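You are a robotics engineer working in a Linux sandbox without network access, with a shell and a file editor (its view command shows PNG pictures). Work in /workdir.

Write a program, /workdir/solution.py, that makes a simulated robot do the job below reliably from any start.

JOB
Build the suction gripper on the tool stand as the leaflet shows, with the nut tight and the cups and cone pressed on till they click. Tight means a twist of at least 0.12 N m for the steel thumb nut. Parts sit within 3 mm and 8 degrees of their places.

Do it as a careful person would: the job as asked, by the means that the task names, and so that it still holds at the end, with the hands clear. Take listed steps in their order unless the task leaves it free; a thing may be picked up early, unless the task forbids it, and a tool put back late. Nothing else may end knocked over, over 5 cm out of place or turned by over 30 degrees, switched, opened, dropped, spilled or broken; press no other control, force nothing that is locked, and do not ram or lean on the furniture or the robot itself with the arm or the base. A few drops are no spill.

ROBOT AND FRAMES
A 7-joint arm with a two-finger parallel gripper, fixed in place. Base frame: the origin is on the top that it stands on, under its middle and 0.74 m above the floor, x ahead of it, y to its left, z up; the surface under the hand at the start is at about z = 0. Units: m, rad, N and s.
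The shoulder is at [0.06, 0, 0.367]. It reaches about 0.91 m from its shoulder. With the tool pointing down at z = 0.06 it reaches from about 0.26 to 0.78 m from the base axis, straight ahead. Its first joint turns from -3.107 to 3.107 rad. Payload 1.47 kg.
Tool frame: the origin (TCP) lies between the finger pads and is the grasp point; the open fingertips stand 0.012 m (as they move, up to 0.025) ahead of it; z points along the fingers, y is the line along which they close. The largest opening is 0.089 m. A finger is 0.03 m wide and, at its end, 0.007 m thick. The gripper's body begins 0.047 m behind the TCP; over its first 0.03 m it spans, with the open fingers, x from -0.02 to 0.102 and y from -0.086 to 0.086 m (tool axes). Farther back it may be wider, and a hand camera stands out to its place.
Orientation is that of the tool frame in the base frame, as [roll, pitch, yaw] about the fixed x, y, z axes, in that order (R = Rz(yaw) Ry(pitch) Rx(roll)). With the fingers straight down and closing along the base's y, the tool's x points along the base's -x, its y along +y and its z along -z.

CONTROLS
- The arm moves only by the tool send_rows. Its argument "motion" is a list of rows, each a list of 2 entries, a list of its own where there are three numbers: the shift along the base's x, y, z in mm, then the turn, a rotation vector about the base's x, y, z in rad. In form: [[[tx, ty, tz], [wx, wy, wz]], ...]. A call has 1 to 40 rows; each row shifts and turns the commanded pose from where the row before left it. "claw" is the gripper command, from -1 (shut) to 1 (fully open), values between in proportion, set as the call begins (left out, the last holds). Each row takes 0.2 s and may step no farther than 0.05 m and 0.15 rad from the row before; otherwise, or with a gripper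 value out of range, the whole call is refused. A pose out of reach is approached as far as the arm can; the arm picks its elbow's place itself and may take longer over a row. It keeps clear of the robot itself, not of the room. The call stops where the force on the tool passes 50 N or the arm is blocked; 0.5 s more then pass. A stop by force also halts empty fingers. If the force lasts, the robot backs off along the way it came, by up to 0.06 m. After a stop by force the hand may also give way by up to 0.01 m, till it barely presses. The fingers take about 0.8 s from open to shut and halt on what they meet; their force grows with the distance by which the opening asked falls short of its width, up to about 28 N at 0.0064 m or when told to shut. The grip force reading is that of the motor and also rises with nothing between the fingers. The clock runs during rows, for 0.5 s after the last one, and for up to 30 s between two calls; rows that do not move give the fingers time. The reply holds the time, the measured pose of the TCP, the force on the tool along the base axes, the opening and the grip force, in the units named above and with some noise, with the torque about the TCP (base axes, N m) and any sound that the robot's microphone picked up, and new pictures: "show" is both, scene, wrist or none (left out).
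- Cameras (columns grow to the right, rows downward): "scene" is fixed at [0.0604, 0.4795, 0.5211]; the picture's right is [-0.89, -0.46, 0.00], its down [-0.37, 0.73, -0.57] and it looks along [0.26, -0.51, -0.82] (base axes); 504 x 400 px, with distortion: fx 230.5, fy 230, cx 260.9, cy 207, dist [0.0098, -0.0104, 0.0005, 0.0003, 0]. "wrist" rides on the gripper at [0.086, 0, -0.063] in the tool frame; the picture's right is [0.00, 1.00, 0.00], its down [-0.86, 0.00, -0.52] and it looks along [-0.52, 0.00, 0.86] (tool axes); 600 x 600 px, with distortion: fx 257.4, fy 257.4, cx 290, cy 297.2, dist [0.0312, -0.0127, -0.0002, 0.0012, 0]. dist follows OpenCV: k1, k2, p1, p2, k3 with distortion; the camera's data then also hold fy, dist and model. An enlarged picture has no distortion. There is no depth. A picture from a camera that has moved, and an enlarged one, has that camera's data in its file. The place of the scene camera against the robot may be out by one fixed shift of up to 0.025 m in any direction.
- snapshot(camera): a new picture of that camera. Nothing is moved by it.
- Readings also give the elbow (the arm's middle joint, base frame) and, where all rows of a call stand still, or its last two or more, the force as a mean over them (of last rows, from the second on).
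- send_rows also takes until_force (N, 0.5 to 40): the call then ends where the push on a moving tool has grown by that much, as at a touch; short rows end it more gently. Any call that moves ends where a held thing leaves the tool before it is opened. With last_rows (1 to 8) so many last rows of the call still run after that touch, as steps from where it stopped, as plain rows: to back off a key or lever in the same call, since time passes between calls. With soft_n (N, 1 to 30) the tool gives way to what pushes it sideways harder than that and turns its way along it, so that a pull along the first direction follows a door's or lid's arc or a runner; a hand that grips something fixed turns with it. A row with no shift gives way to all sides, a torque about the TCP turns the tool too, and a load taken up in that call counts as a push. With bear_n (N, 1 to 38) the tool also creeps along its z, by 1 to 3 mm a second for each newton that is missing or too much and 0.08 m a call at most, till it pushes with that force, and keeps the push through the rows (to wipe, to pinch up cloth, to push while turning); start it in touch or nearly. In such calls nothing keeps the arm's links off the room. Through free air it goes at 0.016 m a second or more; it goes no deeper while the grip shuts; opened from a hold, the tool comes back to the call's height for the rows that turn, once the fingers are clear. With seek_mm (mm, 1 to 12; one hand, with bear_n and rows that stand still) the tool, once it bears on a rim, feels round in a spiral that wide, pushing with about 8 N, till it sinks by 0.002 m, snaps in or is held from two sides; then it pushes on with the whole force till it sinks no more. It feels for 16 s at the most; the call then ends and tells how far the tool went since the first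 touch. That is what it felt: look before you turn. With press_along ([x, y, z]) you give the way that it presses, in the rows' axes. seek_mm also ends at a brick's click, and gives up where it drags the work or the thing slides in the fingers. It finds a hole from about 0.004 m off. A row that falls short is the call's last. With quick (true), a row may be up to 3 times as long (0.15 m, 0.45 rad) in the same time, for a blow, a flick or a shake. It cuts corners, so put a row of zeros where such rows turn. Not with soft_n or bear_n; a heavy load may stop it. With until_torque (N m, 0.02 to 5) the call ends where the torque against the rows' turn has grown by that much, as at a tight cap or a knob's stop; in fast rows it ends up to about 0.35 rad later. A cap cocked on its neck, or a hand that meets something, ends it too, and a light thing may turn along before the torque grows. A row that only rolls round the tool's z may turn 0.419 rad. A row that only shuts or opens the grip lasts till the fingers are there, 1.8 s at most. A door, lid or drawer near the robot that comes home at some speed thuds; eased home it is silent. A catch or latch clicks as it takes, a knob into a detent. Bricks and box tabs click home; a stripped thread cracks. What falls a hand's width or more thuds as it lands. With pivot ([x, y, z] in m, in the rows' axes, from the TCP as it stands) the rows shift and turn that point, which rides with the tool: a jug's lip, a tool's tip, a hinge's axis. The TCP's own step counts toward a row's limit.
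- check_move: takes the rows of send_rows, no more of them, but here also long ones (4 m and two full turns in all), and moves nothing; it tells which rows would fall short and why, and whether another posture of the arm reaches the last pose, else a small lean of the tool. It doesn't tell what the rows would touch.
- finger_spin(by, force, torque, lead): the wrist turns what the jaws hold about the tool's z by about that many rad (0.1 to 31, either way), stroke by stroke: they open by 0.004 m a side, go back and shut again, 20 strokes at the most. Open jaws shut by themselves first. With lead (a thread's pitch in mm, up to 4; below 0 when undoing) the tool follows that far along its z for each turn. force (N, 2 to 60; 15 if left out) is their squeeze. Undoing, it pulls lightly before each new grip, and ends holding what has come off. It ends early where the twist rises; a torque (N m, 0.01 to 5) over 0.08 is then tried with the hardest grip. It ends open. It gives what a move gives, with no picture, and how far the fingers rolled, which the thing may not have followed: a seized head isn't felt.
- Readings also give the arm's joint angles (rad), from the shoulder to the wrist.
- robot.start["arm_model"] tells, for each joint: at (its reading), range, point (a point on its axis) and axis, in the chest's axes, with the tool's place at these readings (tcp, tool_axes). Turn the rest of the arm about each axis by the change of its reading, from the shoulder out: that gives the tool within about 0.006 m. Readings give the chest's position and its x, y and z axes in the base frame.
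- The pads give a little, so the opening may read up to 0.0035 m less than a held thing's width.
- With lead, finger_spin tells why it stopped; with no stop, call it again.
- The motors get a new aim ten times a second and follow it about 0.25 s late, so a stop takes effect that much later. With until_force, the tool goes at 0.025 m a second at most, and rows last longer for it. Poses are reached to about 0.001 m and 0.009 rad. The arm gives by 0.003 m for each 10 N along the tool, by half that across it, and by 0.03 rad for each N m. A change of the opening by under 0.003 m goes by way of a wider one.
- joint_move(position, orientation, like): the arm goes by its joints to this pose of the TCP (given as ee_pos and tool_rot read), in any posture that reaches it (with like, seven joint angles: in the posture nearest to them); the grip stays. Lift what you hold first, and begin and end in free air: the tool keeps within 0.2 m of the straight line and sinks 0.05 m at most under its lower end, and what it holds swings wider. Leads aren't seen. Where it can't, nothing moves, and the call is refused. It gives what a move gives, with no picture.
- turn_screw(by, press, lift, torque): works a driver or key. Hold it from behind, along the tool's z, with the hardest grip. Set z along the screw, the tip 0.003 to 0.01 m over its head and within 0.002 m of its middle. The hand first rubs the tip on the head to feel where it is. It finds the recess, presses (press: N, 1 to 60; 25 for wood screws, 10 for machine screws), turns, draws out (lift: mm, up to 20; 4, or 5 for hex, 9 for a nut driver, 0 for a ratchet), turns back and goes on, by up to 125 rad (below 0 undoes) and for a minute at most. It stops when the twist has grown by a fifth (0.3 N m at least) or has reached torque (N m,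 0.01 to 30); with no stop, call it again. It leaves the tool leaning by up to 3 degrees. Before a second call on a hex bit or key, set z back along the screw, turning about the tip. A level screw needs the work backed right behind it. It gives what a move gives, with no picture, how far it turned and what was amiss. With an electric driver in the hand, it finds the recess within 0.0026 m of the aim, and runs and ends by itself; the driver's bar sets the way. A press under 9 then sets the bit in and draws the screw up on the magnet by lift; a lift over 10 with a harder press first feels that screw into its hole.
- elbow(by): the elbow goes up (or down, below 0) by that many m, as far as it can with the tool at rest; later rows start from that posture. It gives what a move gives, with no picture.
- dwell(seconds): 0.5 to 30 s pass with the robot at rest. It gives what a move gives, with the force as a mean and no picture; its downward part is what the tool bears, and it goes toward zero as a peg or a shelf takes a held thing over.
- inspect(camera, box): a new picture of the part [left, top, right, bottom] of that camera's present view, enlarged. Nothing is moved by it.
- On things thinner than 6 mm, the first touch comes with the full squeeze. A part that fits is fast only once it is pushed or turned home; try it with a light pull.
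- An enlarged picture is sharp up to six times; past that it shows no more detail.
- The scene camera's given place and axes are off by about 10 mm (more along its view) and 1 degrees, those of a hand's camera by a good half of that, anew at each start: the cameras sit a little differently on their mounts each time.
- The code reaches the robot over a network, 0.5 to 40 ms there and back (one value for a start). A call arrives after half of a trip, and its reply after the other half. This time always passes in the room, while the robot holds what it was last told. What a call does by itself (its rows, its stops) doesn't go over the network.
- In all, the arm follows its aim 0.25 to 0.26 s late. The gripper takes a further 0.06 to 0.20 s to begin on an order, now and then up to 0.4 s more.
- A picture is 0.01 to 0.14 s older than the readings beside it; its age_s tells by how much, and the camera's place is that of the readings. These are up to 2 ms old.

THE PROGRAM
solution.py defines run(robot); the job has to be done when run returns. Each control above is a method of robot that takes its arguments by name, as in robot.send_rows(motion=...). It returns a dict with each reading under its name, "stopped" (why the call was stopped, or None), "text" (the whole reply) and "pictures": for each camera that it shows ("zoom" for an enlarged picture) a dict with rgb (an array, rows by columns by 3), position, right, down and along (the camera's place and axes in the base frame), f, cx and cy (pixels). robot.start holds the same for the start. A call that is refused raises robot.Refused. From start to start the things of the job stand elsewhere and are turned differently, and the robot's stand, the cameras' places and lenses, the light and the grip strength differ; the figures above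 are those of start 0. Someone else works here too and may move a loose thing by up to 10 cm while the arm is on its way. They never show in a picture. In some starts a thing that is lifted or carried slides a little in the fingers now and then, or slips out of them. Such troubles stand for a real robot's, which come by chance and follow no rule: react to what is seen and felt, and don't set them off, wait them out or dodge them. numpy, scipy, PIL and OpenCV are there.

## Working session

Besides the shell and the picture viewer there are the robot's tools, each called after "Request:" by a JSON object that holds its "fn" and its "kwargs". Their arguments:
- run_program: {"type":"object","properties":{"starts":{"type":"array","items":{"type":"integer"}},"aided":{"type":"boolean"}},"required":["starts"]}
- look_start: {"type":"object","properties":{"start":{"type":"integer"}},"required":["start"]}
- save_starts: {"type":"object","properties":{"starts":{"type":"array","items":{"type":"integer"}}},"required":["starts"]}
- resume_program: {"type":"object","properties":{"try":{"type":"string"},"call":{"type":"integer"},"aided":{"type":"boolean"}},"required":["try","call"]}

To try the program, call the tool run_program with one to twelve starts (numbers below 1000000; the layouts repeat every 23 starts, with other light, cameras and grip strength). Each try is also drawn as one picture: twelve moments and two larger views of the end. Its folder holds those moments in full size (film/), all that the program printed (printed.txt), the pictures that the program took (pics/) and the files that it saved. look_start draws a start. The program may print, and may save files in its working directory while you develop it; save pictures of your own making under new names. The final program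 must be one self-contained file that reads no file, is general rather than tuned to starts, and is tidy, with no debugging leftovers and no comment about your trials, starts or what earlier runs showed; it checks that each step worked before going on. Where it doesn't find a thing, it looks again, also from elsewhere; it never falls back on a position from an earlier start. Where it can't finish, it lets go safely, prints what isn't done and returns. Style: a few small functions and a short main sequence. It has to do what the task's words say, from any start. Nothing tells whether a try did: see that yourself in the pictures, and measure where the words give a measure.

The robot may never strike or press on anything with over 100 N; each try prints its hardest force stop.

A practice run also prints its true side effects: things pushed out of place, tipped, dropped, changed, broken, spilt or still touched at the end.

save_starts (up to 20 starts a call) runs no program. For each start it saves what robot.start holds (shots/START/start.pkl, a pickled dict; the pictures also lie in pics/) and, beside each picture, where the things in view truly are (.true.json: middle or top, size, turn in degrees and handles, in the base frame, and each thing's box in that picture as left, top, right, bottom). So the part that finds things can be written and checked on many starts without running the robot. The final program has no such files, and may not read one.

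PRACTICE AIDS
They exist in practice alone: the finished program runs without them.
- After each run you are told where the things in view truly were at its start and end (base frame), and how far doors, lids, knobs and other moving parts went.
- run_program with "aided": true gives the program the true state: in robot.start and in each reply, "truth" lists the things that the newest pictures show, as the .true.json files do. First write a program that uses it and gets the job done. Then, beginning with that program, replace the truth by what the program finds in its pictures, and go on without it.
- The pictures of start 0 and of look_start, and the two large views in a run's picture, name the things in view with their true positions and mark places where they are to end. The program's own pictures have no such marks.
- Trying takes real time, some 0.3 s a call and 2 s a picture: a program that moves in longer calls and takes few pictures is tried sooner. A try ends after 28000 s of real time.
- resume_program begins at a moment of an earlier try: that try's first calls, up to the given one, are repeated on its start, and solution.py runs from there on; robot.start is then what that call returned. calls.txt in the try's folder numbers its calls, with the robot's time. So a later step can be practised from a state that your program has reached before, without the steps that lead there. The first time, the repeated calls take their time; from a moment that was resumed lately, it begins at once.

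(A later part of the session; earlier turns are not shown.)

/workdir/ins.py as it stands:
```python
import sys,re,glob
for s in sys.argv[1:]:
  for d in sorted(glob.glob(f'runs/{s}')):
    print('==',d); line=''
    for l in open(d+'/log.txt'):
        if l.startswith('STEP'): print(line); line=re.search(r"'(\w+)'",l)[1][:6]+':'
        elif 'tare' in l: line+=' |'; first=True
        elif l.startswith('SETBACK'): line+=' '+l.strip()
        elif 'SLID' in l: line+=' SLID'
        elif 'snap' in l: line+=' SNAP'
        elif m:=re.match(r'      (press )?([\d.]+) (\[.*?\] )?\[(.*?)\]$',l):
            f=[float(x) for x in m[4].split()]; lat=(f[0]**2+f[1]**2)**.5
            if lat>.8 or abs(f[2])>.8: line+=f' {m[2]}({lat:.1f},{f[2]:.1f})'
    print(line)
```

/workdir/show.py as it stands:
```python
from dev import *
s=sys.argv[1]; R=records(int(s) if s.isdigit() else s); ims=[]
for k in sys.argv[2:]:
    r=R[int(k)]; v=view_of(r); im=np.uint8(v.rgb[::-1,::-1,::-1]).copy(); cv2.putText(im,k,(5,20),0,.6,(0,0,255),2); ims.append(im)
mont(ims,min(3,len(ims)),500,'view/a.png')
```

Request:
{"fn": "run_program", "kwargs": {"starts": [4,5,6,7,9,10,11,12,14,15,17,21], "aided": true}}

```text
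start 4: the program did not end by itself; ended at 78 s after 58 calls; force stops 0; side effects: none; picture: runs/018_start4/film.png
truly, at the start (base frame, m): wrist adapter middle [0.337, -0.419, 0.036], turned -172.0 degrees; gripper cross middle [0.166, -0.411, 0.025], turned -128.0 degrees; vacuum manifold middle [0.412, -0.208, 0.007], turned 80.0 degrees; filter sleeve middle [0.143, -0.214, 0.013], turned -129.0 degrees; air bridge middle [0.301, -0.09, 0.014], turned 51.0 degrees; filter sleeve middle [0.351, -0.356, 0.013], turned 70.0 degrees; air bridge middle [0.357, 0.095, 0.014], turned 87.0 degrees; filter sleeve middle [0.3, -0.006, 0.013], turned -17.0 degrees; air bridge middle [0.362, -0.104, 0.02], turned 130.0 degrees; filter sleeve middle [0.31, 0.065, 0.013], turned 171.0 degrees; air bridge middle [0.376, -0.293, 0.014], turned -89.0 degrees; steel thumb nut middle [0.3, -0.569, 0.007], turned 14.0 degrees; centring cone middle [0.363, -0.722, 0.014], turned -99.0 degrees; suction cup middle [0.243, -0.211, 0.025], turned -139.0 degrees; suction cup middle [0.352, 0.161, 0.015], turned -180.0 degrees; suction cup middle [0.434, -0.044, 0.015], turned 55.0 degrees
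truly, at the end (base frame, m): wrist adapter middle [0.337, -0.419, 0.036], turned -172.0 degrees; gripper cross middle [0.166, -0.411, 0.025], turned -128.0 degrees; vacuum manifold middle [0.412, -0.208, 0.007], turned 80.0 degrees; filter sleeve middle [0.143, -0.214, 0.013], turned -129.0 degrees; air bridge middle [0.301, -0.09, 0.014], turned 51.0 degrees; filter sleeve middle [0.351, -0.356, 0.013], turned 70.0 degrees; air bridge middle [0.362, -0.104, 0.02], turned 130.0 degrees; air bridge middle [0.376, -0.293, 0.014], turned -89.0 degrees; steel thumb nut middle [0.3, -0.569, 0.007], turned 14.0 degrees; centring cone middle [0.363, -0.722, 0.014], turned -99.0 degrees; suction cup middle [0.243, -0.211, 0.025], turned -139.0 degrees; suction cup middle [0.093, -0.221, 0.015], turned -26.0 degrees

start 5: the simulator could not run this start; take another

start 6: the program did not end by itself; ended at 60 s after 52 calls; force stops 0; side effects: none; picture: runs/018_start6/film.png
truly, at the start (base frame, m): wrist adapter middle [0.364, -0.455, 0.036], turned -61.0 degrees; gripper cross middle [0.17, -0.747, 0.025], turned -175.0 degrees; vacuum manifold middle [0.264, -0.558, 0.007], turned -141.0 degrees; filter sleeve middle [0.198, -0.54, 0.013], turned -41.0 degrees; air bridge middle [0.275, -0.478, 0.014], turned -180.0 degrees; filter sleeve middle [0.278, -0.44, 0.013], turned 165.0 degrees; air bridge middle [0.248, -0.134, 0.014], turned -118.0 degrees; filter sleeve middle [0.182, -0.258, 0.013], turned -128.0 degrees; air bridge middle [0.393, -0.261, 0.014], turned -56.0 degrees; filter sleeve middle [0.261, -0.28, 0.013], turned -28.0 degrees; air bridge middle [0.269, -0.328, 0.014], turned 0.0 degrees; steel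 thumb nut middle [0.394, -0.67, 0.007], turned 51.0 degrees; centring cone middle [0.391, -0.724, 0.014], turned -68.0 degrees; suction cup middle [0.394, -0.046, 0.015], turned 63.0 degrees; suction cup middle [0.32, -0.372, 0.015], turned 64.0 degrees; suction cup middle [0.243, -0.233, 0.015], turned -137.0 degrees
truly, at the end (base frame, m): wrist adapter middle [0.364, -0.455, 0.036], turned -61.0 degrees; gripper cross middle [0.17, -0.747, 0.025], turned -175.0 degrees; vacuum manifold middle [0.264, -0.558, 0.007], turned -141.0 degrees; filter sleeve middle [0.198, -0.54, 0.013], turned -41.0 degrees; air bridge middle [0.275, -0.478, 0.014], turned -180.0 degrees; filter sleeve middle [0.278, -0.44, 0.013], turned 165.0 degrees; air bridge middle [0.248, -0.134, 0.014], turned -118.0 degrees; filter sleeve middle [0.182, -0.258, 0.013], turned -128.0 degrees; air bridge middle [0.393, -0.261, 0.014], turned -56.0 degrees; filter sleeve middle [0.261, -0.28, 0.013], turned -28.0 degrees; air bridge middle [0.269, -0.328, 0.014], turned 0.0 degrees; steel thumb nut middle [0.394, -0.67, 0.007], turned 51.0 degrees; centring cone middle [0.391, -0.724, 0.014], turned -68.0 degrees; suction cup middle [0.394, -0.046, 0.015], turned 63.0 degrees; suction cup middle [0.32, -0.372, 0.015], turned 64.0 degrees; suction cup middle [0.243, -0.233, 0.015], turned -137.0 degrees

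start 7: the program ran to its end; ended at 3510 s after 2237 calls; force stops 0; side effects: none; picture: runs/018_start7/film.png
truly, at the start (base frame, m): wrist adapter middle [0.389, -0.43, 0.036], turned 169.0 degrees; gripper cross middle [0.175, -0.541, 0.025], turned 23.0 degrees; vacuum manifold middle [0.349, -0.59, 0.007], turned -92.0 degrees; filter sleeve middle [0.113, -0.388, 0.013], turned -110.0 degrees; air bridge middle [0.452, -0.258, 0.014], turned -74.0 degrees; filter sleeve middle [0.184, -0.182, 0.023], turned -39.0 degrees; air bridge middle [0.296, -0.141, 0.014], turned -115.0 degrees; filter sleeve middle [0.276, -0.248, 0.013], turned -77.0 degrees; air bridge middle [0.287, -0.055, 0.014], turned -40.0 degrees; filter sleeve middle [0.326, -0.266, 0.013], turned -52.0 degrees; air bridge middle [0.365, -0.225, 0.014], turned -167.0 degrees; steel thumb nut middle [0.355, -0.703, 0.007], turned 88.0 degrees; centring cone middle [0.353, -0.757, 0.014], turned -93.0 degrees; suction cup middle [0.361, -0.313, 0.015], turned -108.0 degrees; suction cup middle [0.09, -0.31, 0.015], turned 34.0 degrees; suction cup middle [0.337, 0.046, 0.015], turned 22.0 degrees
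truly, at the end (base frame, m): wrist adapter middle [0.245, -0.363, 0.07], turned -180.0 degrees; gripper cross middle [0.245, -0.363, 0.081], turned 91.0 degrees; vacuum manifold middle [0.245, -0.363, 0.073], turned -89.0 degrees; filter sleeve middle [0.166, -0.364, 0.079], turned -78.0 degrees; air bridge middle [0.245, -0.327, 0.082], turned -89.0 degrees; filter sleeve middle [0.244, -0.284, 0.079], turned -19.0 degrees; air bridge middle [0.209, -0.364, 0.082], turned 1.0 degrees; filter sleeve middle [0.246, -0.441, 0.079], turned -100.0 degrees; air bridge middle [0.246, -0.399, 0.082], turned -89.0 degrees; filter sleeve middle [0.324, -0.362, 0.079], turned -63.0 degrees; air bridge middle [0.281, -0.363, 0.082], turned -179.0 degrees; steel thumb nut middle [0.245, -0.363, 0.086], turned 90.0 degrees; centring cone middle [0.081, -0.4, 0.008], turned -177.0 degrees; suction cup middle [0.324, -0.362, 0.108], turned -82.0 degrees; suction cup middle [0.166, -0.364, 0.108], turned 46.0 degrees; suction cup middle [0.246, -0.442, 0.108], turned -56.0 degrees
Setback: the cone could not be brought upright
Setback: the cone could not be brought upright
Setback: the cone could not be brought upright
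Setback: the part slipped out of the fingers
Setback: the cone could not be brought upright
Setback: the cone could not be brought upright
Not fitted: cone

start 9: the program did not end by itself; ended at 67 s after 57 calls; force stops 0; side effects: none; picture: runs/018_start9/film.png
truly, at the start (base frame, m): wrist adapter middle [0.428, -0.739, 0.036], turned -114.0 degrees; gripper cross middle [0.231, -0.658, 0.025], turned 33.0 degrees; vacuum manifold middle [0.427, -0.407, 0.007], turned 167.0 degrees; filter sleeve middle [0.358, -0.365, 0.013], turned -96.0 degrees; air bridge middle [0.153, -0.334, 0.014], turned 117.0 degrees; filter sleeve middle [0.198, 0.029, 0.013], turned -142.0 degrees; air bridge middle [0.394, -0.025, 0.014], turned 103.0 degrees; filter sleeve middle [0.406, -0.317, 0.013], turned -78.0 degrees; air bridge middle [0.307, -0.169, 0.014], turned -121.0 degrees; filter sleeve middle [0.436, -0.11, 0.013], turned -35.0 degrees; air bridge middle [0.349, -0.047, 0.016], turned 98.0 degrees; steel thumb nut middle [0.391, -0.562, 0.007], turned 149.0 degrees; centring cone middle [0.346, -0.415, 0.014], turned -18.0 degrees; suction cup middle [0.177, -0.056, 0.025], turned 96.0 degrees; suction cup middle [0.267, -0.292, 0.015], turned 43.0 degrees; suction cup middle [0.208, -0.124, 0.025], turned -147.0 degrees
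truly, at the end (base frame, m): wrist adapter middle [0.428, -0.739, 0.036], turned -114.0 degrees; gripper cross middle [0.231, -0.658, 0.025], turned 33.0 degrees; vacuum manifold middle [0.427, -0.407, 0.007], turned 167.0 degrees; filter sleeve middle [0.358, -0.365, 0.013], turned -96.0 degrees; air bridge middle [0.153, -0.334, 0.014], turned 117.0 degrees; filter sleeve middle [0.198, 0.029, 0.013], turned -142.0 degrees; air bridge middle [0.394, -0.025, 0.014], turned 103.0 degrees; filter sleeve middle [0.406, -0.317, 0.013], turned -78.0 degrees; air bridge middle [0.307, -0.169, 0.014], turned -121.0 degrees; filter sleeve middle [0.436, -0.11, 0.013], turned -35.0 degrees; air bridge middle [0.349, -0.047, 0.016], turned 98.0 degrees; steel thumb nut middle [0.391, -0.562, 0.007], turned 149.0 degrees; centring cone middle [0.346, -0.415, 0.014], turned -18.0 degrees; suction cup middle [0.177, -0.056, 0.025], turned 96.0 degrees; suction cup middle [0.267, -0.292, 0.015], turned 43.0 degrees; suction cup middle [0.208, -0.124, 0.025], turned -147.0 degrees

start 10: the simulator could not run this start; take another

start 11: the simulator could not run this start; take another

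start 12: the simulator could not run this start; take another

start 14: the program ran to its end; ended at 1859 s after 1117 calls; force stops 0; side effects: none; picture: runs/018_start14/film.png
truly, at the start (base frame, m): wrist adapter middle [0.352, -0.606, 0.036], turned 78.0 degrees; gripper cross middle [0.187, -0.704, 0.025], turned -74.0 degrees; vacuum manifold middle [0.119, -0.471, 0.007], turned 128.0 degrees; filter sleeve middle [0.299, -0.011, 0.013], turned -166.0 degrees; air bridge middle [0.407, -0.31, 0.014], turned -12.0 degrees; filter sleeve middle [0.24, -0.534, 0.013], turned -42.0 degrees; air bridge middle [0.44, -0.419, 0.014], turned 12.0 degrees; filter sleeve middle [0.354, -0.303, 0.013], turned -59.0 degrees; air bridge middle [0.304, -0.214, 0.014], turned 94.0 degrees; filter sleeve middle [0.417, -0.116, 0.013], turned 95.0 degrees; air bridge middle [0.448, -0.179, 0.014], turned -29.0 degrees; steel thumb nut middle [0.442, -0.683, 0.007], turned 153.0 degrees; centring cone middle [0.37, -0.736, 0.014], turned 4.0 degrees; suction cup middle [0.131, -0.314, 0.015], turned -166.0 degrees; suction cup middle [0.163, -0.014, 0.015], turned 155.0 degrees; suction cup middle [0.343, -0.011, 0.015], turned 157.0 degrees
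truly, at the end (base frame, m): gripper cross middle [0.245, -0.413, 0.081], turned -1.0 degrees; filter sleeve middle [0.244, -0.491, 0.079], turned 121.0 degrees; centring cone middle [0.37, -0.736, 0.014], turned 4.0 degrees; suction cup middle [0.244, -0.492, 0.108], turned -2.0 degrees; leaflet middle [-0.065, -0.611, 0.133], turned 86.0 degrees
Setback: the cone is no longer where it was
Setback: the cone is no longer where it was
Setback: the cone is no longer where it was
Setback: the cone is no longer where it was
Setback: the cone is no longer where it was
Setback: the cone is no longer where it was
Not fitted: cone

start 15: the program ran to its end; ended at 1893 s after 1102 calls; force stops 0; side effects: none; picture: runs/018_start15/film.png
truly, at the start (base frame, m): wrist adapter middle [0.441, -0.326, 0.036], turned -81.0 degrees; gripper cross middle [0.238, -0.612, 0.025], turned -83.0 degrees; vacuum manifold middle [0.142, -0.18, 0.007], turned -147.0 degrees; filter sleeve middle [0.243, -0.166, 0.013], turned -141.0 degrees; air bridge middle [0.291, -0.164, 0.014], turned -133.0 degrees; filter sleeve middle [0.235, -0.4, 0.013], turned -36.0 degrees; air bridge middle [0.428, -0.019, 0.014], turned -14.0 degrees; filter sleeve middle [0.308, 0.08, 0.013], turned 80.0 degrees; air bridge middle [0.271, 0.157, 0.014], turned -38.0 degrees; filter sleeve middle [0.416, -0.193, 0.013], turned 18.0 degrees; air bridge middle [0.439, 0.16, 0.014], turned 21.0 degrees; steel thumb nut middle [0.358, -0.394, 0.007], turned -26.0 degrees; centring cone middle [0.313, -0.367, 0.014], turned -118.0 degrees; suction cup middle [0.332, -0.322, 0.015], turned 156.0 degrees; suction cup middle [0.274, -0.241, 0.025], turned 137.0 degrees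; suction cup middle [0.347, -0.243, 0.015], turned 80.0 degrees
truly, at the end (base frame, m): wrist adapter middle [0.245, -0.262, 0.07], turned -89.0 degrees; gripper cross middle [0.245, -0.262, 0.081], turned -88.0 degrees; vacuum manifold middle [0.245, -0.262, 0.073], turned -89.0 degrees; filter sleeve middle [0.243, -0.184, 0.079], turned -145.0 degrees; air bridge middle [0.281, -0.262, 0.082], turned 3.0 degrees; filter sleeve middle [0.324, -0.26, 0.079], turned -8.0 degrees; air bridge middle [0.209, -0.263, 0.082], turned 3.0 degrees; filter sleeve middle [0.248, -0.341, 0.079], turned -5.0 degrees; air bridge middle [0.244, -0.227, 0.082], turned -87.0 degrees; filter sleeve middle [0.167, -0.265, 0.079], turned -23.0 degrees; air bridge middle [0.246, -0.298, 0.082], turned -88.0 degrees; steel thumb nut middle [0.245, -0.262, 0.086], turned -29.0 degrees; centring cone middle [0.245, -0.262, 0.108], turned -8.0 degrees; suction cup middle [0.324, -0.26, 0.108], turned 165.0 degrees; suction cup middle [0.243, -0.183, 0.108], turned 56.0 degrees; suction cup middle [0.166, -0.265, 0.108], turned 50.0 degrees
Setback: the adapter is no longer where it was
The suction gripper is built.

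start 17: the simulator could not run this start; take another

start 21: the simulator could not run this start; take another
```

```bash
cd /workdir; ls -d runs/018*; for s in 4 6 9 5 10; do echo == $s; ls runs/018_start$s; tail -n 3 runs/018_start$s/log.txt | cut -c1-250; cat runs/018_start$s/printed.txt; tail -n 2 runs/018_start$s/calls.txt | cut -c1-200; done; for s in 7 14 15; do tail -n 1 runs/018_start$s/log.txt; done; dmesg 2>/dev/null | tail -5; cat /sys/fs/cgroup/memory.events /sys/fs/cgroup/memory.peak /sys/fs/cgroup/memory.max 2>/dev/null; free -m; df -h /workdir | tail -1
```

```text
runs/018_start10
runs/018_start11
runs/018_start12
runs/018_start14
runs/018_start15
runs/018_start17
runs/018_start21
runs/018_start4
runs/018_start5
runs/018_start6
runs/018_start7
runs/018_start9
== 4
calls.txt
film
film.png
log.txt
pics
printed.txt
solution.py
views.pkl
   [pic 18 t=78 real=83 q=[-0.9, -0.5, -0.2, 2.4, -0.1, 1.2, -1.7]]
   [pic 19 t=78 real=84 q=[-0.9, -0.5, -0.2, 2.4, -0.1, 1.2, -1.7]]
calibrated stand(245.0 -262.5 22.5 y-0.1 l0.0 s0.00) [ 2.9684 -1.4045 -4.9732] [ 5.7829 -2.0902  5.964 ] [0.82, 0.74, 0.85, 0.75, 0.81]
57 77.9 s inspect
58 77.9 s inspect
== 6
calls.txt
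film
film.png
log.txt
pics
printed.txt
solution.py
views.pkl
   [pic 16 t=60 real=71 q=[-2.1, -0.2, 0.7, 2.1, 0.1, 1.2, -1.9]]
   [pic 17 t=60 real=72 q=[-2.1, -0.2, 0.7, 2.1, 0.1, 1.2, -1.9]]
calibrated stand(195.0 -412.7 22.5 y0.4 l0.0 s0.00) [ 0.6617 -3.2978 -6.075 ] [ 2.8636  5.4296 -5.4764] [0.85, 0.82, 0.81, 0.83, 0.87]
51 59.5 s inspect
52 59.6 s inspect
== 9
calls.txt
film
film.png
log.txt
pics
printed.txt
solution.py
views.pkl
   [pic 18 t=67 real=77 q=[-1.6, -0.1, 0.4, 2.0, 0.0, 1.2, -1.8]]
   [pic 19 t=67 real=78 q=[-1.6, -0.1, 0.4, 2.0, 0.0, 1.2, -1.8]]
calibrated stand(244.9 -412.6 22.5 y0.3 l0.0 s0.00) [-2.9816  0.3303  9.3303] [ -1.8629  -2.2953 -11.7507] [0.86, 0.84, 0.79, 0.85, 0.89]
56 67.4 s inspect
57 67.5 s inspect
== 5
log.txt
pics
printed.txt
solution.py
views.pkl
   [pic 17 t=77 real=83 q=[0.1, -0.6, -0.2, 2.5, -0.1, 1.2, -1.7]]
   [pic 18 t=77 real=84 q=[0.1, -0.6, -0.2, 2.5, -0.1, 1.2, -1.7]]
calibrated stand(358.9 -12.4 22.5 y45.2 l0.0 s0.00) [-6.3097  2.5836  2.2207] [-3.4022  0.5355  3.1626] [0.86, 0.83, 0.87, 0.79, 0.82]
== 10
log.txt
pics
printed.txt
solution.py
views.pkl
   [pic 18 t=73 real=162 q=[-1.8, -0.1, 0.6, 2.0, 0.0, 1.2, -1.8]]
   [pic 19 t=73 real=164 q=[-1.8, -0.1, 0.6, 2.0, 0.0, 1.2, -1.8]]
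calibrated stand(245.2 -412.4 22.5 y0.0 l0.0 s0.00) [-2.3937  5.2455  4.2219] [-3.8092  2.3759  3.1673] [0.86, 0.78, 0.83, 0.86, 0.87]
END real 3939
END real 2395
END real 2435
               total        used        free      shared  buff/cache   available
Mem:            3984         345        3593          13         271        3639
Swap:              0           0           0
/dev/vda        252G  3.4G   78G   5% /tail: cannot open 'runs/018_start5/calls.txt' for reading: No such file or directory
tail: cannot open 'runs/018_start10/calls.txt' for reading: No such file or directory
```

```bash
cd /workdir && for s in 14 7; do echo == $s; awk '/STEP.*cone/{p=1} p' runs/018_start$s/log.txt | grep -v "^  study" | head -70 | cut -c1-260; done
```

```text
== 14
STEP Step(kind='cone', entry=105, release=94.5, height=94.5, push=7, radius=0, side=0)
   [pic 153 t=1770 real=2331 q=[-1.4, 1.0, 0.3, 1.4, -0.5, 0.3, -0.5]]
   [pic 154 t=1774 real=2335 q=[-1.2, 0.9, -0.0, 1.4, 0.1, 0.3, 0.8]]
     -> [cone(369.9 -736.3 13.6 y1.4 l0.0 s0.84)]
   [pic 155 t=1779 real=2338 q=[-1.2, 1.2, 0.1, 1.0, -0.2, 0.4, 0.2]]
  grip cone(369.9 -736.3 13.6 y1.4 l0.0 s0.84) cone(370.3 -736.0 13.6 y1.4 l0.0 s0.08) [-1.1725  0.8004  0.033  -0.0132  0.5234 -0.0253] [0. 0. 1.] [-0.011  0.     0.016] ([0.37, -0.736, 0.014], 4.0, 0)
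SETBACK the cone is no longer where it was
STEP Step(kind='cone', entry=105, release=94.5, height=94.5, push=7, radius=0, side=0)
   [pic 156 t=1785 real=2342 q=[-1.2, 0.9, -0.0, 1.4, 0.1, 0.3, 0.8]]
   [pic 157 t=1790 real=2345 q=[-1.3, 1.0, 0.2, 1.4, -0.5, 0.3, -0.5]]
     -> [cone(369.7 -736.2 13.4 y-0.7 l0.0 s0.86)]
   [pic 158 t=1794 real=2348 q=[-1.2, 1.2, 0.1, 1.0, -0.2, 0.4, 0.2]]
  grip cone(369.7 -736.2 13.4 y-0.7 l0.0 s0.86) cone(370.0 -736.0 13.4 y-0.7 l0.0 s0.20) [-1.1727  0.8002  0.0328 -0.032   0.5226 -0.0612] [0. 0. 1.] [-0.011 -0.     0.016] ([0.37, -0.736, 0.014], 4.0, 0)
SETBACK the cone is no longer where it was
STEP Step(kind='cone', entry=105, release=94.5, height=94.5, push=7, radius=0, side=0)
   [pic 159 t=1800 real=2352 q=[-1.2, 0.9, -0.0, 1.4, 0.1, 0.3, 0.8]]
   [pic 160 t=1804 real=2355 q=[-1.4, 1.0, 0.3, 1.4, -0.5, 0.3, -0.5]]
     -> [cone(369.9 -736.2 13.3 y-2.5 l0.0 s0.91)]
   [pic 161 t=1809 real=2358 q=[-1.3, 1.2, 0.2, 1.0, -0.2, 0.4, 0.0]]
  grip cone(369.9 -736.2 13.3 y-2.5 l0.0 s0.91) cone(370.0 -735.9 13.3 y-2.5 l0.0 s0.09) [-1.1722  0.8003  0.0328  0.043   0.5218  0.0822] [0. 0. 1.] [-0.0111 -0.      0.016 ] ([0.37, -0.736, 0.014], 4.0, 0)
SETBACK the cone is no longer where it was
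STEP Step(kind='cone', entry=105, release=94.5, height=94.5, push=7, radius=0, side=0)
   [pic 162 t=1814 real=2362 q=[-1.4, 1.0, 0.3, 1.4, -0.6, 0.3, -0.5]]
   [pic 163 t=1819 real=2365 q=[-1.2, 0.9, -0.0, 1.4, 0.1, 0.3, 0.8]]
     -> [cone(369.6 -736.3 13.3 y-24.4 l0.0 s0.69)]
   [pic 164 t=1824 real=2368 q=[-1.3, 1.2, 0.2, 1.0, -0.2, 0.4, 0.1]]
  grip cone(369.6 -736.3 13.3 y-24.4 l0.0 s0.69) cone(370.2 -736.1 13.3 y-24.4 l0.0 s0.15) [-1.1727  0.8003  0.0327  0.0259  0.523   0.0495] [0. 0. 1.] [-0.011  0.     0.016] ([0.37, -0.736, 0.014], 4.0, 0)
SETBACK the cone is no longer where it was
STEP Step(kind='cone', entry=105, release=94.5, height=94.5, push=7, radius=0, side=0)
   [pic 165 t=1830 real=2373 q=[-1.3, 1.0, 0.2, 1.4, -0.5, 0.3, -0.5]]
   [pic 166 t=1835 real=2377 q=[-1.2, 0.9, -0.0, 1.4, 0.1, 0.3, 0.8]]
     -> [cone(370.0 -736.3 14.0 y0.0 l0.0 s0.91)]
   [pic 167 t=1839 real=2380 q=[-1.2, 1.2, 0.1, 1.0, -0.2, 0.4, 0.2]]
  grip cone(370.0 -736.3 14.0 y0.0 l0.0 s0.91) cone(370.3 -736.2 14.0 y0.0 l0.0 s0.27) [-1.1722  0.797   0.0314 -0.0258  0.523  -0.0492] [0. 0. 1.] [-0.0071  0.      0.016 ] ([0.37, -0.736, 0.014], 4.0, 0)
SETBACK the cone is no longer where it was
STEP Step(kind='cone', entry=105, release=94.5, height=94.5, push=7, radius=0, side=0)
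   [pic 168 t=1845 real=2384 q=[-1.2, 0.9, -0.0, 1.4, 0.1, 0.3, 0.8]]
   [pic 169 t=1850 real=2388 q=[-1.4, 1.0, 0.3, 1.4, -0.6, 0.3, -0.5]]
     -> [cone(369.9 -736.2 13.6 y-2.7 l0.0 s0.87)]
   [pic 170 t=1855 real=2392 q=[-1.3, 1.2, 0.2, 1.0, -0.2, 0.4, 0.0]]
  grip cone(369.9 -736.2 13.6 y-2.7 l0.0 s0.87) cone(370.2 -736.0 13.6 y-2.7 l0.0 s0.23) [-1.1722  0.8003  0.033   0.0408  0.522   0.0781] [0. 0. 1.] [-0.011 -0.     0.016] ([0.37, -0.736, 0.014], 4.0, 0)
SETBACK the cone is no longer where it was
DONE 16
END real 2395
== 7
STEP Step(kind='cone', entry=105, release=94.5, height=94.5, push=7, radius=0, side=0)
   [pic 155 t=1751 real=2306 q=[-1.2, 1.0, 0.0, 1.3, -0.0, 0.3, 0.9]]
   [pic 156 t=1756 real=2309 q=[-1.4, 1.0, 0.3, 1.3, -0.6, 0.4, -0.5]]
     -> [cone(353.2 -756.9 13.5 y-1.4 l0.0 s0.94)]
   [pic 157 t=1760 real=2312 q=[-1.3, 1.2, 0.1, 1.0, -0.3, 0.4, 0.2]]
  grip cone(353.2 -756.9 13.5 y-1.4 l0.0 s0.94) cone(353.2 -757.1 13.5 y-1.5 l0.0 s0.97) [-1.2007  0.8038  0.0333 -0.024   0.523  -0.0458] [0. 0. 1.] [-0.0031  0.      0.021 ] ([0.353, -0.757, 0.014], -93.0, 0)
   elbow 0.07618017804370465 [-2.086, 0.578, 0.368, 2.473, -0.688, -0.297, -0.164]
   [pic 158 t=1776 real=2325 q=[-2.1, 0.6, 0.4, 2.5, -0.7, -0.3, -0.2]]
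    held cone(120.6 -480.2 64.8 y15.6 l0.2 s0.00) firm [-0.3 0.0 0.1 | 0.0 -0.0 0.2] 0.76 slid [-5.6 -0.0 9.8 | -0.0 -8.8 -0.1] 0.82 SLID true [0.1 -0.4 -0.1] tilt 0
  put down cone(120.0 -480.0 13.8 y15.7 l0.0 s0.00) [-1.4593  0.4727  0.0435  0.3319  0.5892  0.5129] 0.0004
   elbow 0.05314120574015301 [-1.866, 0.438, 0.454, 2.128, -0.316, 0.639, -0.644]
   [pic 159 t=1796 real=2342 q=[-1.9, 0.4, 0.5, 2.1, -0.3, 0.6, -0.6]]
   [pic 160 t=1801 real=2345 q=[-1.6, 0.4, 0.1, 2.1, -0.1, 0.6, 0.9]]
     -> [cone(126.8 -499.9 8.0 y15.2 l89.8 s0.91)]
   [pic 161 t=1806 real=2348 q=[-1.7, 0.5, 0.3, 2.1, -0.3, 0.5, 0.0]]
  grip cone(126.8 -499.9 8.0 y15.2 l89.8 s0.91) cone(127.0 -499.9 8.0 y15.1 l89.8 s0.96) [-1.4384  0.5024  0.0307  0.0012 -0.0002  0.1329] [0. 0. 1.] [ 0.0019 -0.      0.0227] ([0.127, -0.5, 0.008], -165.0, 90)
   [pic 162 t=1817 real=2357 q=[-1.8, 0.3, 0.2, 2.5, -0.2, 0.3, 0.2]]
    held cone(80.3 -399.0 58.6 y3.1 l89.5 s0.00) firm [-0.9 -0.0 0.2 | -0.0 0.1 -0.2] 0.85 slid [-2.8 -0.0 2.4 | -0.0 -2.9 -0.3] 0.89  true [0.0 0.3 -0.4] tilt 90
  put down cone(80.0 -400.0 8.4 y3.0 l89.8 s0.00) [-1.5208  0.3996  0.032  -0.0016 -0.001  -0.    ] 0.0004
   [pic 163 t=1833 real=2371 q=[-1.7, 0.2, 0.1, 2.5, -0.1, 0.5, 0.9]]
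   [pic 164 t=1838 real=2375 q=[-1.9, 0.2, 0.4, 2.5, -0.2, 0.5, -0.7]]
     -> [cone(83.2 -400.4 8.3 y2.9 l89.7 s0.95)]
   [pic 165 t=1843 real=2379 q=[-1.7, 0.3, 0.2, 2.5, -0.2, 0.4, 0.1]]
  grip cone(83.2 -400.4 8.3 y2.9 l89.7 s0.95) cone(83.1 -400.4 8.3 y2.8 l89.7 s0.95) [-1.513   0.3991  0.0309  0.0016  0.     -0.008 ] [0. 0. 1.] [ 0.0019 -0.      0.0227] ([0.083, -0.4, 0.008], -177.0, 90)
   [pic 166 t=1856 real=2390 q=[-1.7, 0.6, 0.2, 2.1, -0.3, 0.5, 0.2]]
    held cone(140.1 -498.8 57.3 y9.0 l89.7 s0.00) firm [-0.3 0.0 0.2 | 0.0 0.1 -0.2] 0.82 slid [-2.3 0.0 2.5 | 0.0 -2.3 -0.2] 0.88 SLID true [0.2 0.2 0.3] tilt 90
  put down cone(140.0 -500.0 8.5 y9.1 l89.7 s0.00) [-1.4122  0.5061  0.0331  0.0016  0.0376  0.0001] 0.0004
   [pic 167 t=1871 real=2403 q=[-1.8, 0.5, 0.4, 2.0, -0.3, 0.7, -0.6]]
   [pic 168 t=1876 real=2407 q=[-1.5, 0.5, 0.1, 2.0, -0.1, 0.6, 0.9]]
     -> [cone(139.3 -502.0 8.1 y9.0 l89.7 s0.94)]
   [pic 169 t=1880 real=2410 q=[-1.7, 0.5, 0.3, 2.1, -0.3, 0.5, 0.2]]
  grip cone(139.3 -502.0 8.1 y9.0 l89.7 s0.94) cone(139.4 -502.0 8.1 y8.9 l89.7 s0.95) [-1.4139  0.5063  0.0308 -0.0042  0.      0.    ] [0. 0. 1.] [0.0019 0.     0.0227] ([0.139, -0.502, 0.008], -171.0, 90)
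   [pic 170 t=1894 real=2421 q=[-1.8, 0.3, 0.2, 2.5, -0.2, 0.3, 0.2]]
    held cone(77.8 -399.5 58.7 y3.3 l89.8 s0.00) firm [-0.0 0.0 0.3 | 0.0 0.1 0.1] 0.78 slid [-2.2 0.0 2.8 | -0.0 -2.2 0.1] 0.87 SLID true [0.5 -0.1 0.7] tilt 90
  put down cone(80.0 -400.0 8.5 y3.0 l89.7 s0.00) [-1.5206  0.4003  0.0336 -0.0036  0.0411 -0.0003] 0.0004
   [pic 171 t=1910 real=2434 q=[-1.7, 0.2, 0.1, 2.5, -0.1, 0.5, 0.9]]
   [pic 172 t=1914 real=2437 q=[-1.9, 0.2, 0.4, 2.5, -0.2, 0.5, -0.7]]
     -> [cone(80.4 -406.7 8.1 y2.7 l97.2 s0.47)]
   [pic 173 t=1919 real=2441 q=[-1.7, 0.3, 0.2, 2.5, -0.2, 0.4, 0.1]]
  grip cone(80.4 -406.7 8.1 y2.7 l97.2 s0.47) cone(80.5 -406.2 8.1 y2.8 l97.2 s0.80) [-1.5203  0.4053  0.031  -0.0079 -0.     -0.0026] [0. 0. 1.] [0.0019 0.     0.0229] ([0.08, -0.406, 0.008], 149.0, 116)
   [pic 174 t=1932 real=2454 q=[-1.6, 0.6, 0.2, 2.1, -0.3, 0.5, 0.2]]
    held cone(138.7 -499.3 57.2 y8.8 l97.6 s0.00) firm [-0.9 0.1 -0.1 | -0.0 -0.0 0.4] 0.73 slid [-1.4 0.1 0.7 | -0.1 -15.4 0.7] 0.88 SLID true [-0.4 0.6 -0.8] tilt 117
  put down cone(140.0 -500.0 8.5 y8.1 l97.2 s0.00) [-1.4113  0.4996  0.0306 -0.0139  0.2642 -0.0027] 0.0004
   [pic 175 t=1949 real=2470 q=[-1.5, 0.5, 0.1, 2.0, -0.0, 0.6, 0.9]]
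   [pic 176 t=1954 real=2473 q=[-1.8, 0.5, 0.4, 2.0, -0.3, 0.7, -0.6]]
     -> [cone(136.7 -500.0 8.6 y8.0 l89.7 s0.94)]
   [pic 177 t=1959 real=2477 q=[-1.6, 0.5, 0.2, 2.1, -0.2, 0.5, 0.2]]
  grip cone(136.7 -500.0 8.6 y8.0 l89.7 s0.94) cone(136.8 -500.4 8.6 y8.0 l89.7 s0.94) [-1.4184  0.5039  0.0312 -0.0017 -0.     -0.0125] [0. 0. 1.] [0.0019 0.     0.0227] ([0.137, -0.5, 0.008], -172.0, 90)
   [pic 178 t=1974 real=2490 q=[-1.7, 0.3, 0.2, 2.5, -0.2, 0.3, 0.1]]
    held cone(79.9 -401.6 59.3 y2.5 l89.8 s0.00) firm [-0.4 -0.0 0.3 | 0.0 0.1 -0.1] 0.78 slid [-2.9 -0.0 3.2 | -0.0 -3.0 -0.2] 0.86 SLID true [-0.6 -0.1 0.3] tilt 90
  put down cone(80.0 -400.0 8.5 y2.9 l89.7 s0.00) [-1.5209  0.3995  0.0345 -0.0008  0.0476 -0.    ] 0.0004
   [pic 179 t=1990 real=2504 q=[-1.7, 0.2, 0.1, 2.5, -0.0, 0.5, 0.9]]
   [pic 180 t=1994 real=2507 q=[-1.8, 0.2, 0.3, 2.5, -0.1, 0.5, -0.8]]
     -> [cone(81.1 -401.7 8.5 y-0.9 l89.7 s0.93)]
   [pic 181 t=1999 real=2511 q=[-1.7, 0.3, 0.2, 2.5, -0.2, 0.4, 0.2]]
  grip cone(81.1 -401.7 8.5 y-0.9 l89.7 s0.93) cone(81.1 -401.7 8.5 y-1.1 l89.7 s0.95) [-1.5177  0.4004  0.0312 -0.0039 -0.0003 -0.0692] [0. 0. 1.] [0.0019 0.     0.0227] ([0.081, -0.402, 0.008], 179.0, 90)
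   [pic 182 t=2014 real=2523 q=[-1.6, 0.6, 0.2, 2.1, -0.2, 0.5, 0.2]]
    held cone(142.0 -501.0 59.3 y8.9 l89.8 s0.00) firm [-0.1 0.0 0.3 | 0.0 0.1 -0.5] 0.77 slid [-2.5 -0.0 3.1 | 0.0 -2.1 -0.6] 0.87 SLID true [-0.0 -0.0 0.3] tilt 90
  put down cone(140.0 -500.0 8.5 y9.2 l89.7 s0.00) [-1.412   0.5054  0.0347 -0.0036  0.0363 -0.0003] 0.0004
   [pic 183 t=2028 real=2534 q=[-1.5, 0.5, 0.0, 2.0, -0.0, 0.6, 0.9]]
   [pic 184 t=2033 real=2538 q=[-1.8, 0.5, 0.4, 2.0, -0.3, 0.7, -0.7]]
     -> [cone(141.4 -506.9 7.9 y13.3 l96.7 s0.52)]
   [pic 185 t=2037 real=2541 q=[-1.6, 0.5, 0.2, 2.1, -0.2, 0.6, 0.0]]
  grip cone(141.4 -506.9 7.9 y13.3 l96.7 s0.52) cone(141.6 -506.4 7.9 y10.0 l96.7 s0.78) [-1.4121  0.5115  0.0308  0.0079 -0.0006  0.0743] [0. 0. 1.] [0.0019 0.     0.0229] ([0.141, -0.506, 0.008], 155.0, 117)
   [pic 186 t=2048 real=2551 q=[-1.7, 0.4, 0.2, 2.4, -0.1, 0.4, 0.1]]
    held cone(80.8 -421.1 57.4 y2.8 l96.7 s0.00) firm [-1.1 -0.0 -0.1 | -0.0 -0.0 -0.6] 0.74 slid [-2.0 -0.1 1.0 | -0.2 -17.9 -1.1] 0.90 SLID true [-0.1 -0.2 -0.6] tilt 118
  put down cone(80.0 -420.0 8.5 y3.9 l96.7 s0.00) [-1.5245  0.4136  0.0312  0.0183  0.3166  0.0041] 0.0004
SETBACK the cone could not be brought upright
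STEP Step(kind='cone', entry=105, release=94.5, height=94.5, push=7, radius=0, side=0)
   [pic 187 t=2065 real=2564 q=[-2.1, 0.3, 0.6, 2.4, -0.4, 0.5, -0.6]]
```

```bash
cd /workdir && python3 show.py 14 153 155 164 && cp view/a.png view/b.png && python3 show.py 7 158 170 172; python3 ins.py '018_start7' '018_start14' '018_start15' | cut -c1-300 | grep -v "^cone: SLID"; grep -h SLID runs/018_start1[45]/log.txt | cut -c1-220
```

```text
== runs/018_start7

adapte: | 41.4(2.2,0.4) 39.8(2.8,0.6) 37.0(2.6,0.6) 34.2(0.8,1.7) 34.1(1.4,4.6) 34.1(2.0,7.3)
cross: | 69.4(0.8,-0.2) 57.9(1.4,-0.1) 56.0(0.8,-0.3) 55.9(0.6,1.9) 55.9(1.2,5.1) 55.9(0.6,6.6)
manifo: | 75.9(2.4,2.8) 73.3(0.9,0.7) 66.0(1.3,3.7) 66.0(2.5,6.2)
nut: SLID | 103.3(1.1,1.2) 103.1(1.4,2.8) 102.4(2.4,4.0) 88.1(1.2,-0.6) 86.9(1.4,-0.3) 86.4(1.1,1.7) 86.1(1.2,4.8)
bridge: | 67.8(0.5,2.3) 67.7(1.4,5.5)
bridge: | 67.9(0.4,2.4) 67.9(0.7,3.8) 67.9(1.8,6.7)
bridge: | 73.5(1.3,0.1) 71.4(0.8,-0.2) 68.0(0.6,3.5) 67.9(1.4,6.4)
bridge: | 74.8(1.1,-0.2) 68.2(0.1,2.2) 68.1(0.9,5.4)
sleeve: | 87.0(1.2,-0.1) 83.9(1.2,-0.0)
sleeve: |
sleeve: | 103.7(1.0,1.0) 102.5(1.5,2.1)
sleeve: | 95.6(1.0,0.2) 77.1(0.8,0.1)
cup: | 103.8(0.9,1.8) 103.8(0.6,1.0) 102.1(1.6,1.2) 102.0(0.9,0.6) | 94.2(0.1,1.1) 93.3(0.9,1.8) 92.9(0.9,2.0) SNAP 91.9(1.7,3.6)
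cup: | | 94.2(0.3,1.4) 93.4(0.8,2.2) SNAP 93.0(1.7,4.1)
cup: | 103.5(1.2,2.4) 103.4(1.5,2.3) 102.8(0.7,1.4) 103.4(0.5,1.4) 103.3(0.6,1.2) 102.6(0.7,1.0) | 99.9(0.8,0.1) 93.7(0.6,1.6) 93.1(0.9,2.3) SNAP 92.6(2.1,4.5)
cup: | | 94.0(0.8,1.8) SNAP 93.1(1.4,3.3)
== runs/018_start14

adapte: | 39.5(1.8,-0.1) 36.2(1.1,0.1) 33.8(1.2,2.7) 33.8(1.7,4.0) 33.8(0.9,5.6) 33.8(2.1,8.2)
cross: | 56.2(2.4,2.1) 56.1(2.6,7.6)
manifo: | 73.2(0.8,-0.1) 66.9(2.5,0.3) 66.8(1.1,0.2) 65.8(0.4,1.2) 65.8(1.2,3.2) 65.8(2.6,6.3)
nut: | 86.9(1.4,-0.6) 86.9(1.0,0.2) 86.8(0.8,2.7) 86.8(1.7,5.3)
bridge: | 69.4(2.2,0.8) 68.4(1.5,0.6) 68.1(0.2,2.7) 68.1(1.0,4.7)
bridge: | 75.9(1.0,0.9) 71.4(1.0,-0.3) 69.5(1.8,0.2) 68.1(1.0,0.7) 68.1(1.1,2.4) 68.0(2.0,5.2)
bridge: | 76.9(1.0,1.0) 71.1(1.5,0.4) 68.3(2.3,0.2) 68.3(1.8,6.3)
bridge: | 76.6(1.8,1.8) 74.1(1.6,0.3) 67.9(0.4,1.5) 67.9(1.3,3.2) 68.0(0.8,4.1)
sleeve: | 100.8(1.5,0.1) 98.3(0.8,0.2) 95.1(0.9,-0.1)
sleeve: | 95.4(1.0,0.6) 83.4(2.1,0.3) 80.7(2.3,0.9) 79.6(1.6,0.9) 78.3(1.3,0.7)
sleeve: | 93.5(1.1,0.4) 90.2(0.9,-0.0) 87.7(0.8,0.2) 84.5(1.3,0.1)
sleeve: | 98.5(0.8,-0.1) 72.8(1.2,-0.4)
cup: | 103.4(0.5,2.0) 103.4(0.6,2.2) 102.5(1.0,1.6) | 94.0(0.5,1.5) 93.0(1.1,2.1) 92.8(0.8,2.5) SNAP 92.7(1.5,3.4)
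cup: | 101.8(0.8,0.7) 97.7(1.3,0.5) | 93.9(0.1,1.3) 93.4(0.2,1.4) 91.9(0.2,2.2) 91.8(0.8,2.6) SNAP 91.4(2.1,4.0)
cup: | 104.1(1.5,1.5) 98.0(0.9,-0.2) | 94.1(0.6,0.9) SNAP 93.1(1.3,3.1)
cup: | 100.2(0.8,-0.0) 99.0(0.9,0.5) | 93.9(0.1,1.6) 93.7(0.5,2.1) SNAP 93.0(0.8,3.1)
cone: SETBACK the cone is no longer where it was
cone: SETBACK the cone is no longer where it was
cone: SETBACK the cone is no longer where it was
cone: SETBACK the cone is no longer where it was
cone: SETBACK the cone is no longer where it was
cone: SETBACK the cone is no longer where it was
== runs/018_start15

adapte: SETBACK the adapter is no longer where it was
adapte: | 43.1(0.4,1.3) 40.6(3.2,0.6) 37.9(2.0,-0.2) 35.4(1.3,0.1) 33.9(3.3,5.5) 33.8(2.5,6.7)
cross: | 76.4(0.5,1.5) 56.2(0.3,1.6) 56.2(0.4,2.9) 56.2(1.6,6.5)
manifo: | 66.0(0.6,3.9) 66.0(0.7,3.3) 66.0(1.8,9.0)
nut: | 87.0(0.9,-0.5) 87.0(1.0,3.1) 87.0(3.5,8.7)
bridge: | 75.6(0.8,0.2) 68.1(0.3,1.0) 68.1(0.6,3.3) 68.0(1.6,6.6)
bridge: | 67.7(0.5,1.1) 67.6(2.1,5.0)
bridge: | 77.7(0.8,1.4) 76.5(2.3,3.5) 68.1(0.8,3.2) 68.1(1.9,6.2)
bridge: | 77.2(0.9,1.1) 75.8(1.1,1.3) 68.5(1.7,0.4) 68.1(1.3,3.2) 68.1(1.8,5.7)
sleeve: | 103.2(1.1,2.3) 103.2(1.6,2.6) 103.6(1.0,-0.6) 74.1(1.5,-0.4)
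sleeve: | 79.6(1.6,0.3) 77.5(1.4,-0.2)
sleeve: | 103.7(0.9,2.1)
sleeve: | 102.7(1.0,0.2)
cup: | 103.6(0.8,1.0) | 94.0(0.1,1.0) 93.6(0.9,2.1) 92.6(1.0,2.8) SNAP 92.1(1.3,3.4)
cup: | 103.8(1.6,2.5) 103.6(0.9,1.5) | 93.9(0.7,2.1) 93.6(1.2,2.5) SNAP 92.9(2.3,4.8)
cup: | | 93.7(0.4,1.6) 93.3(0.6,2.4) SNAP 92.6(1.8,4.2)
cup: | | 93.5(0.3,2.4) SNAP 92.6(0.3,3.4)
cone: | SNAP 94.8(0.8,1.7)
```

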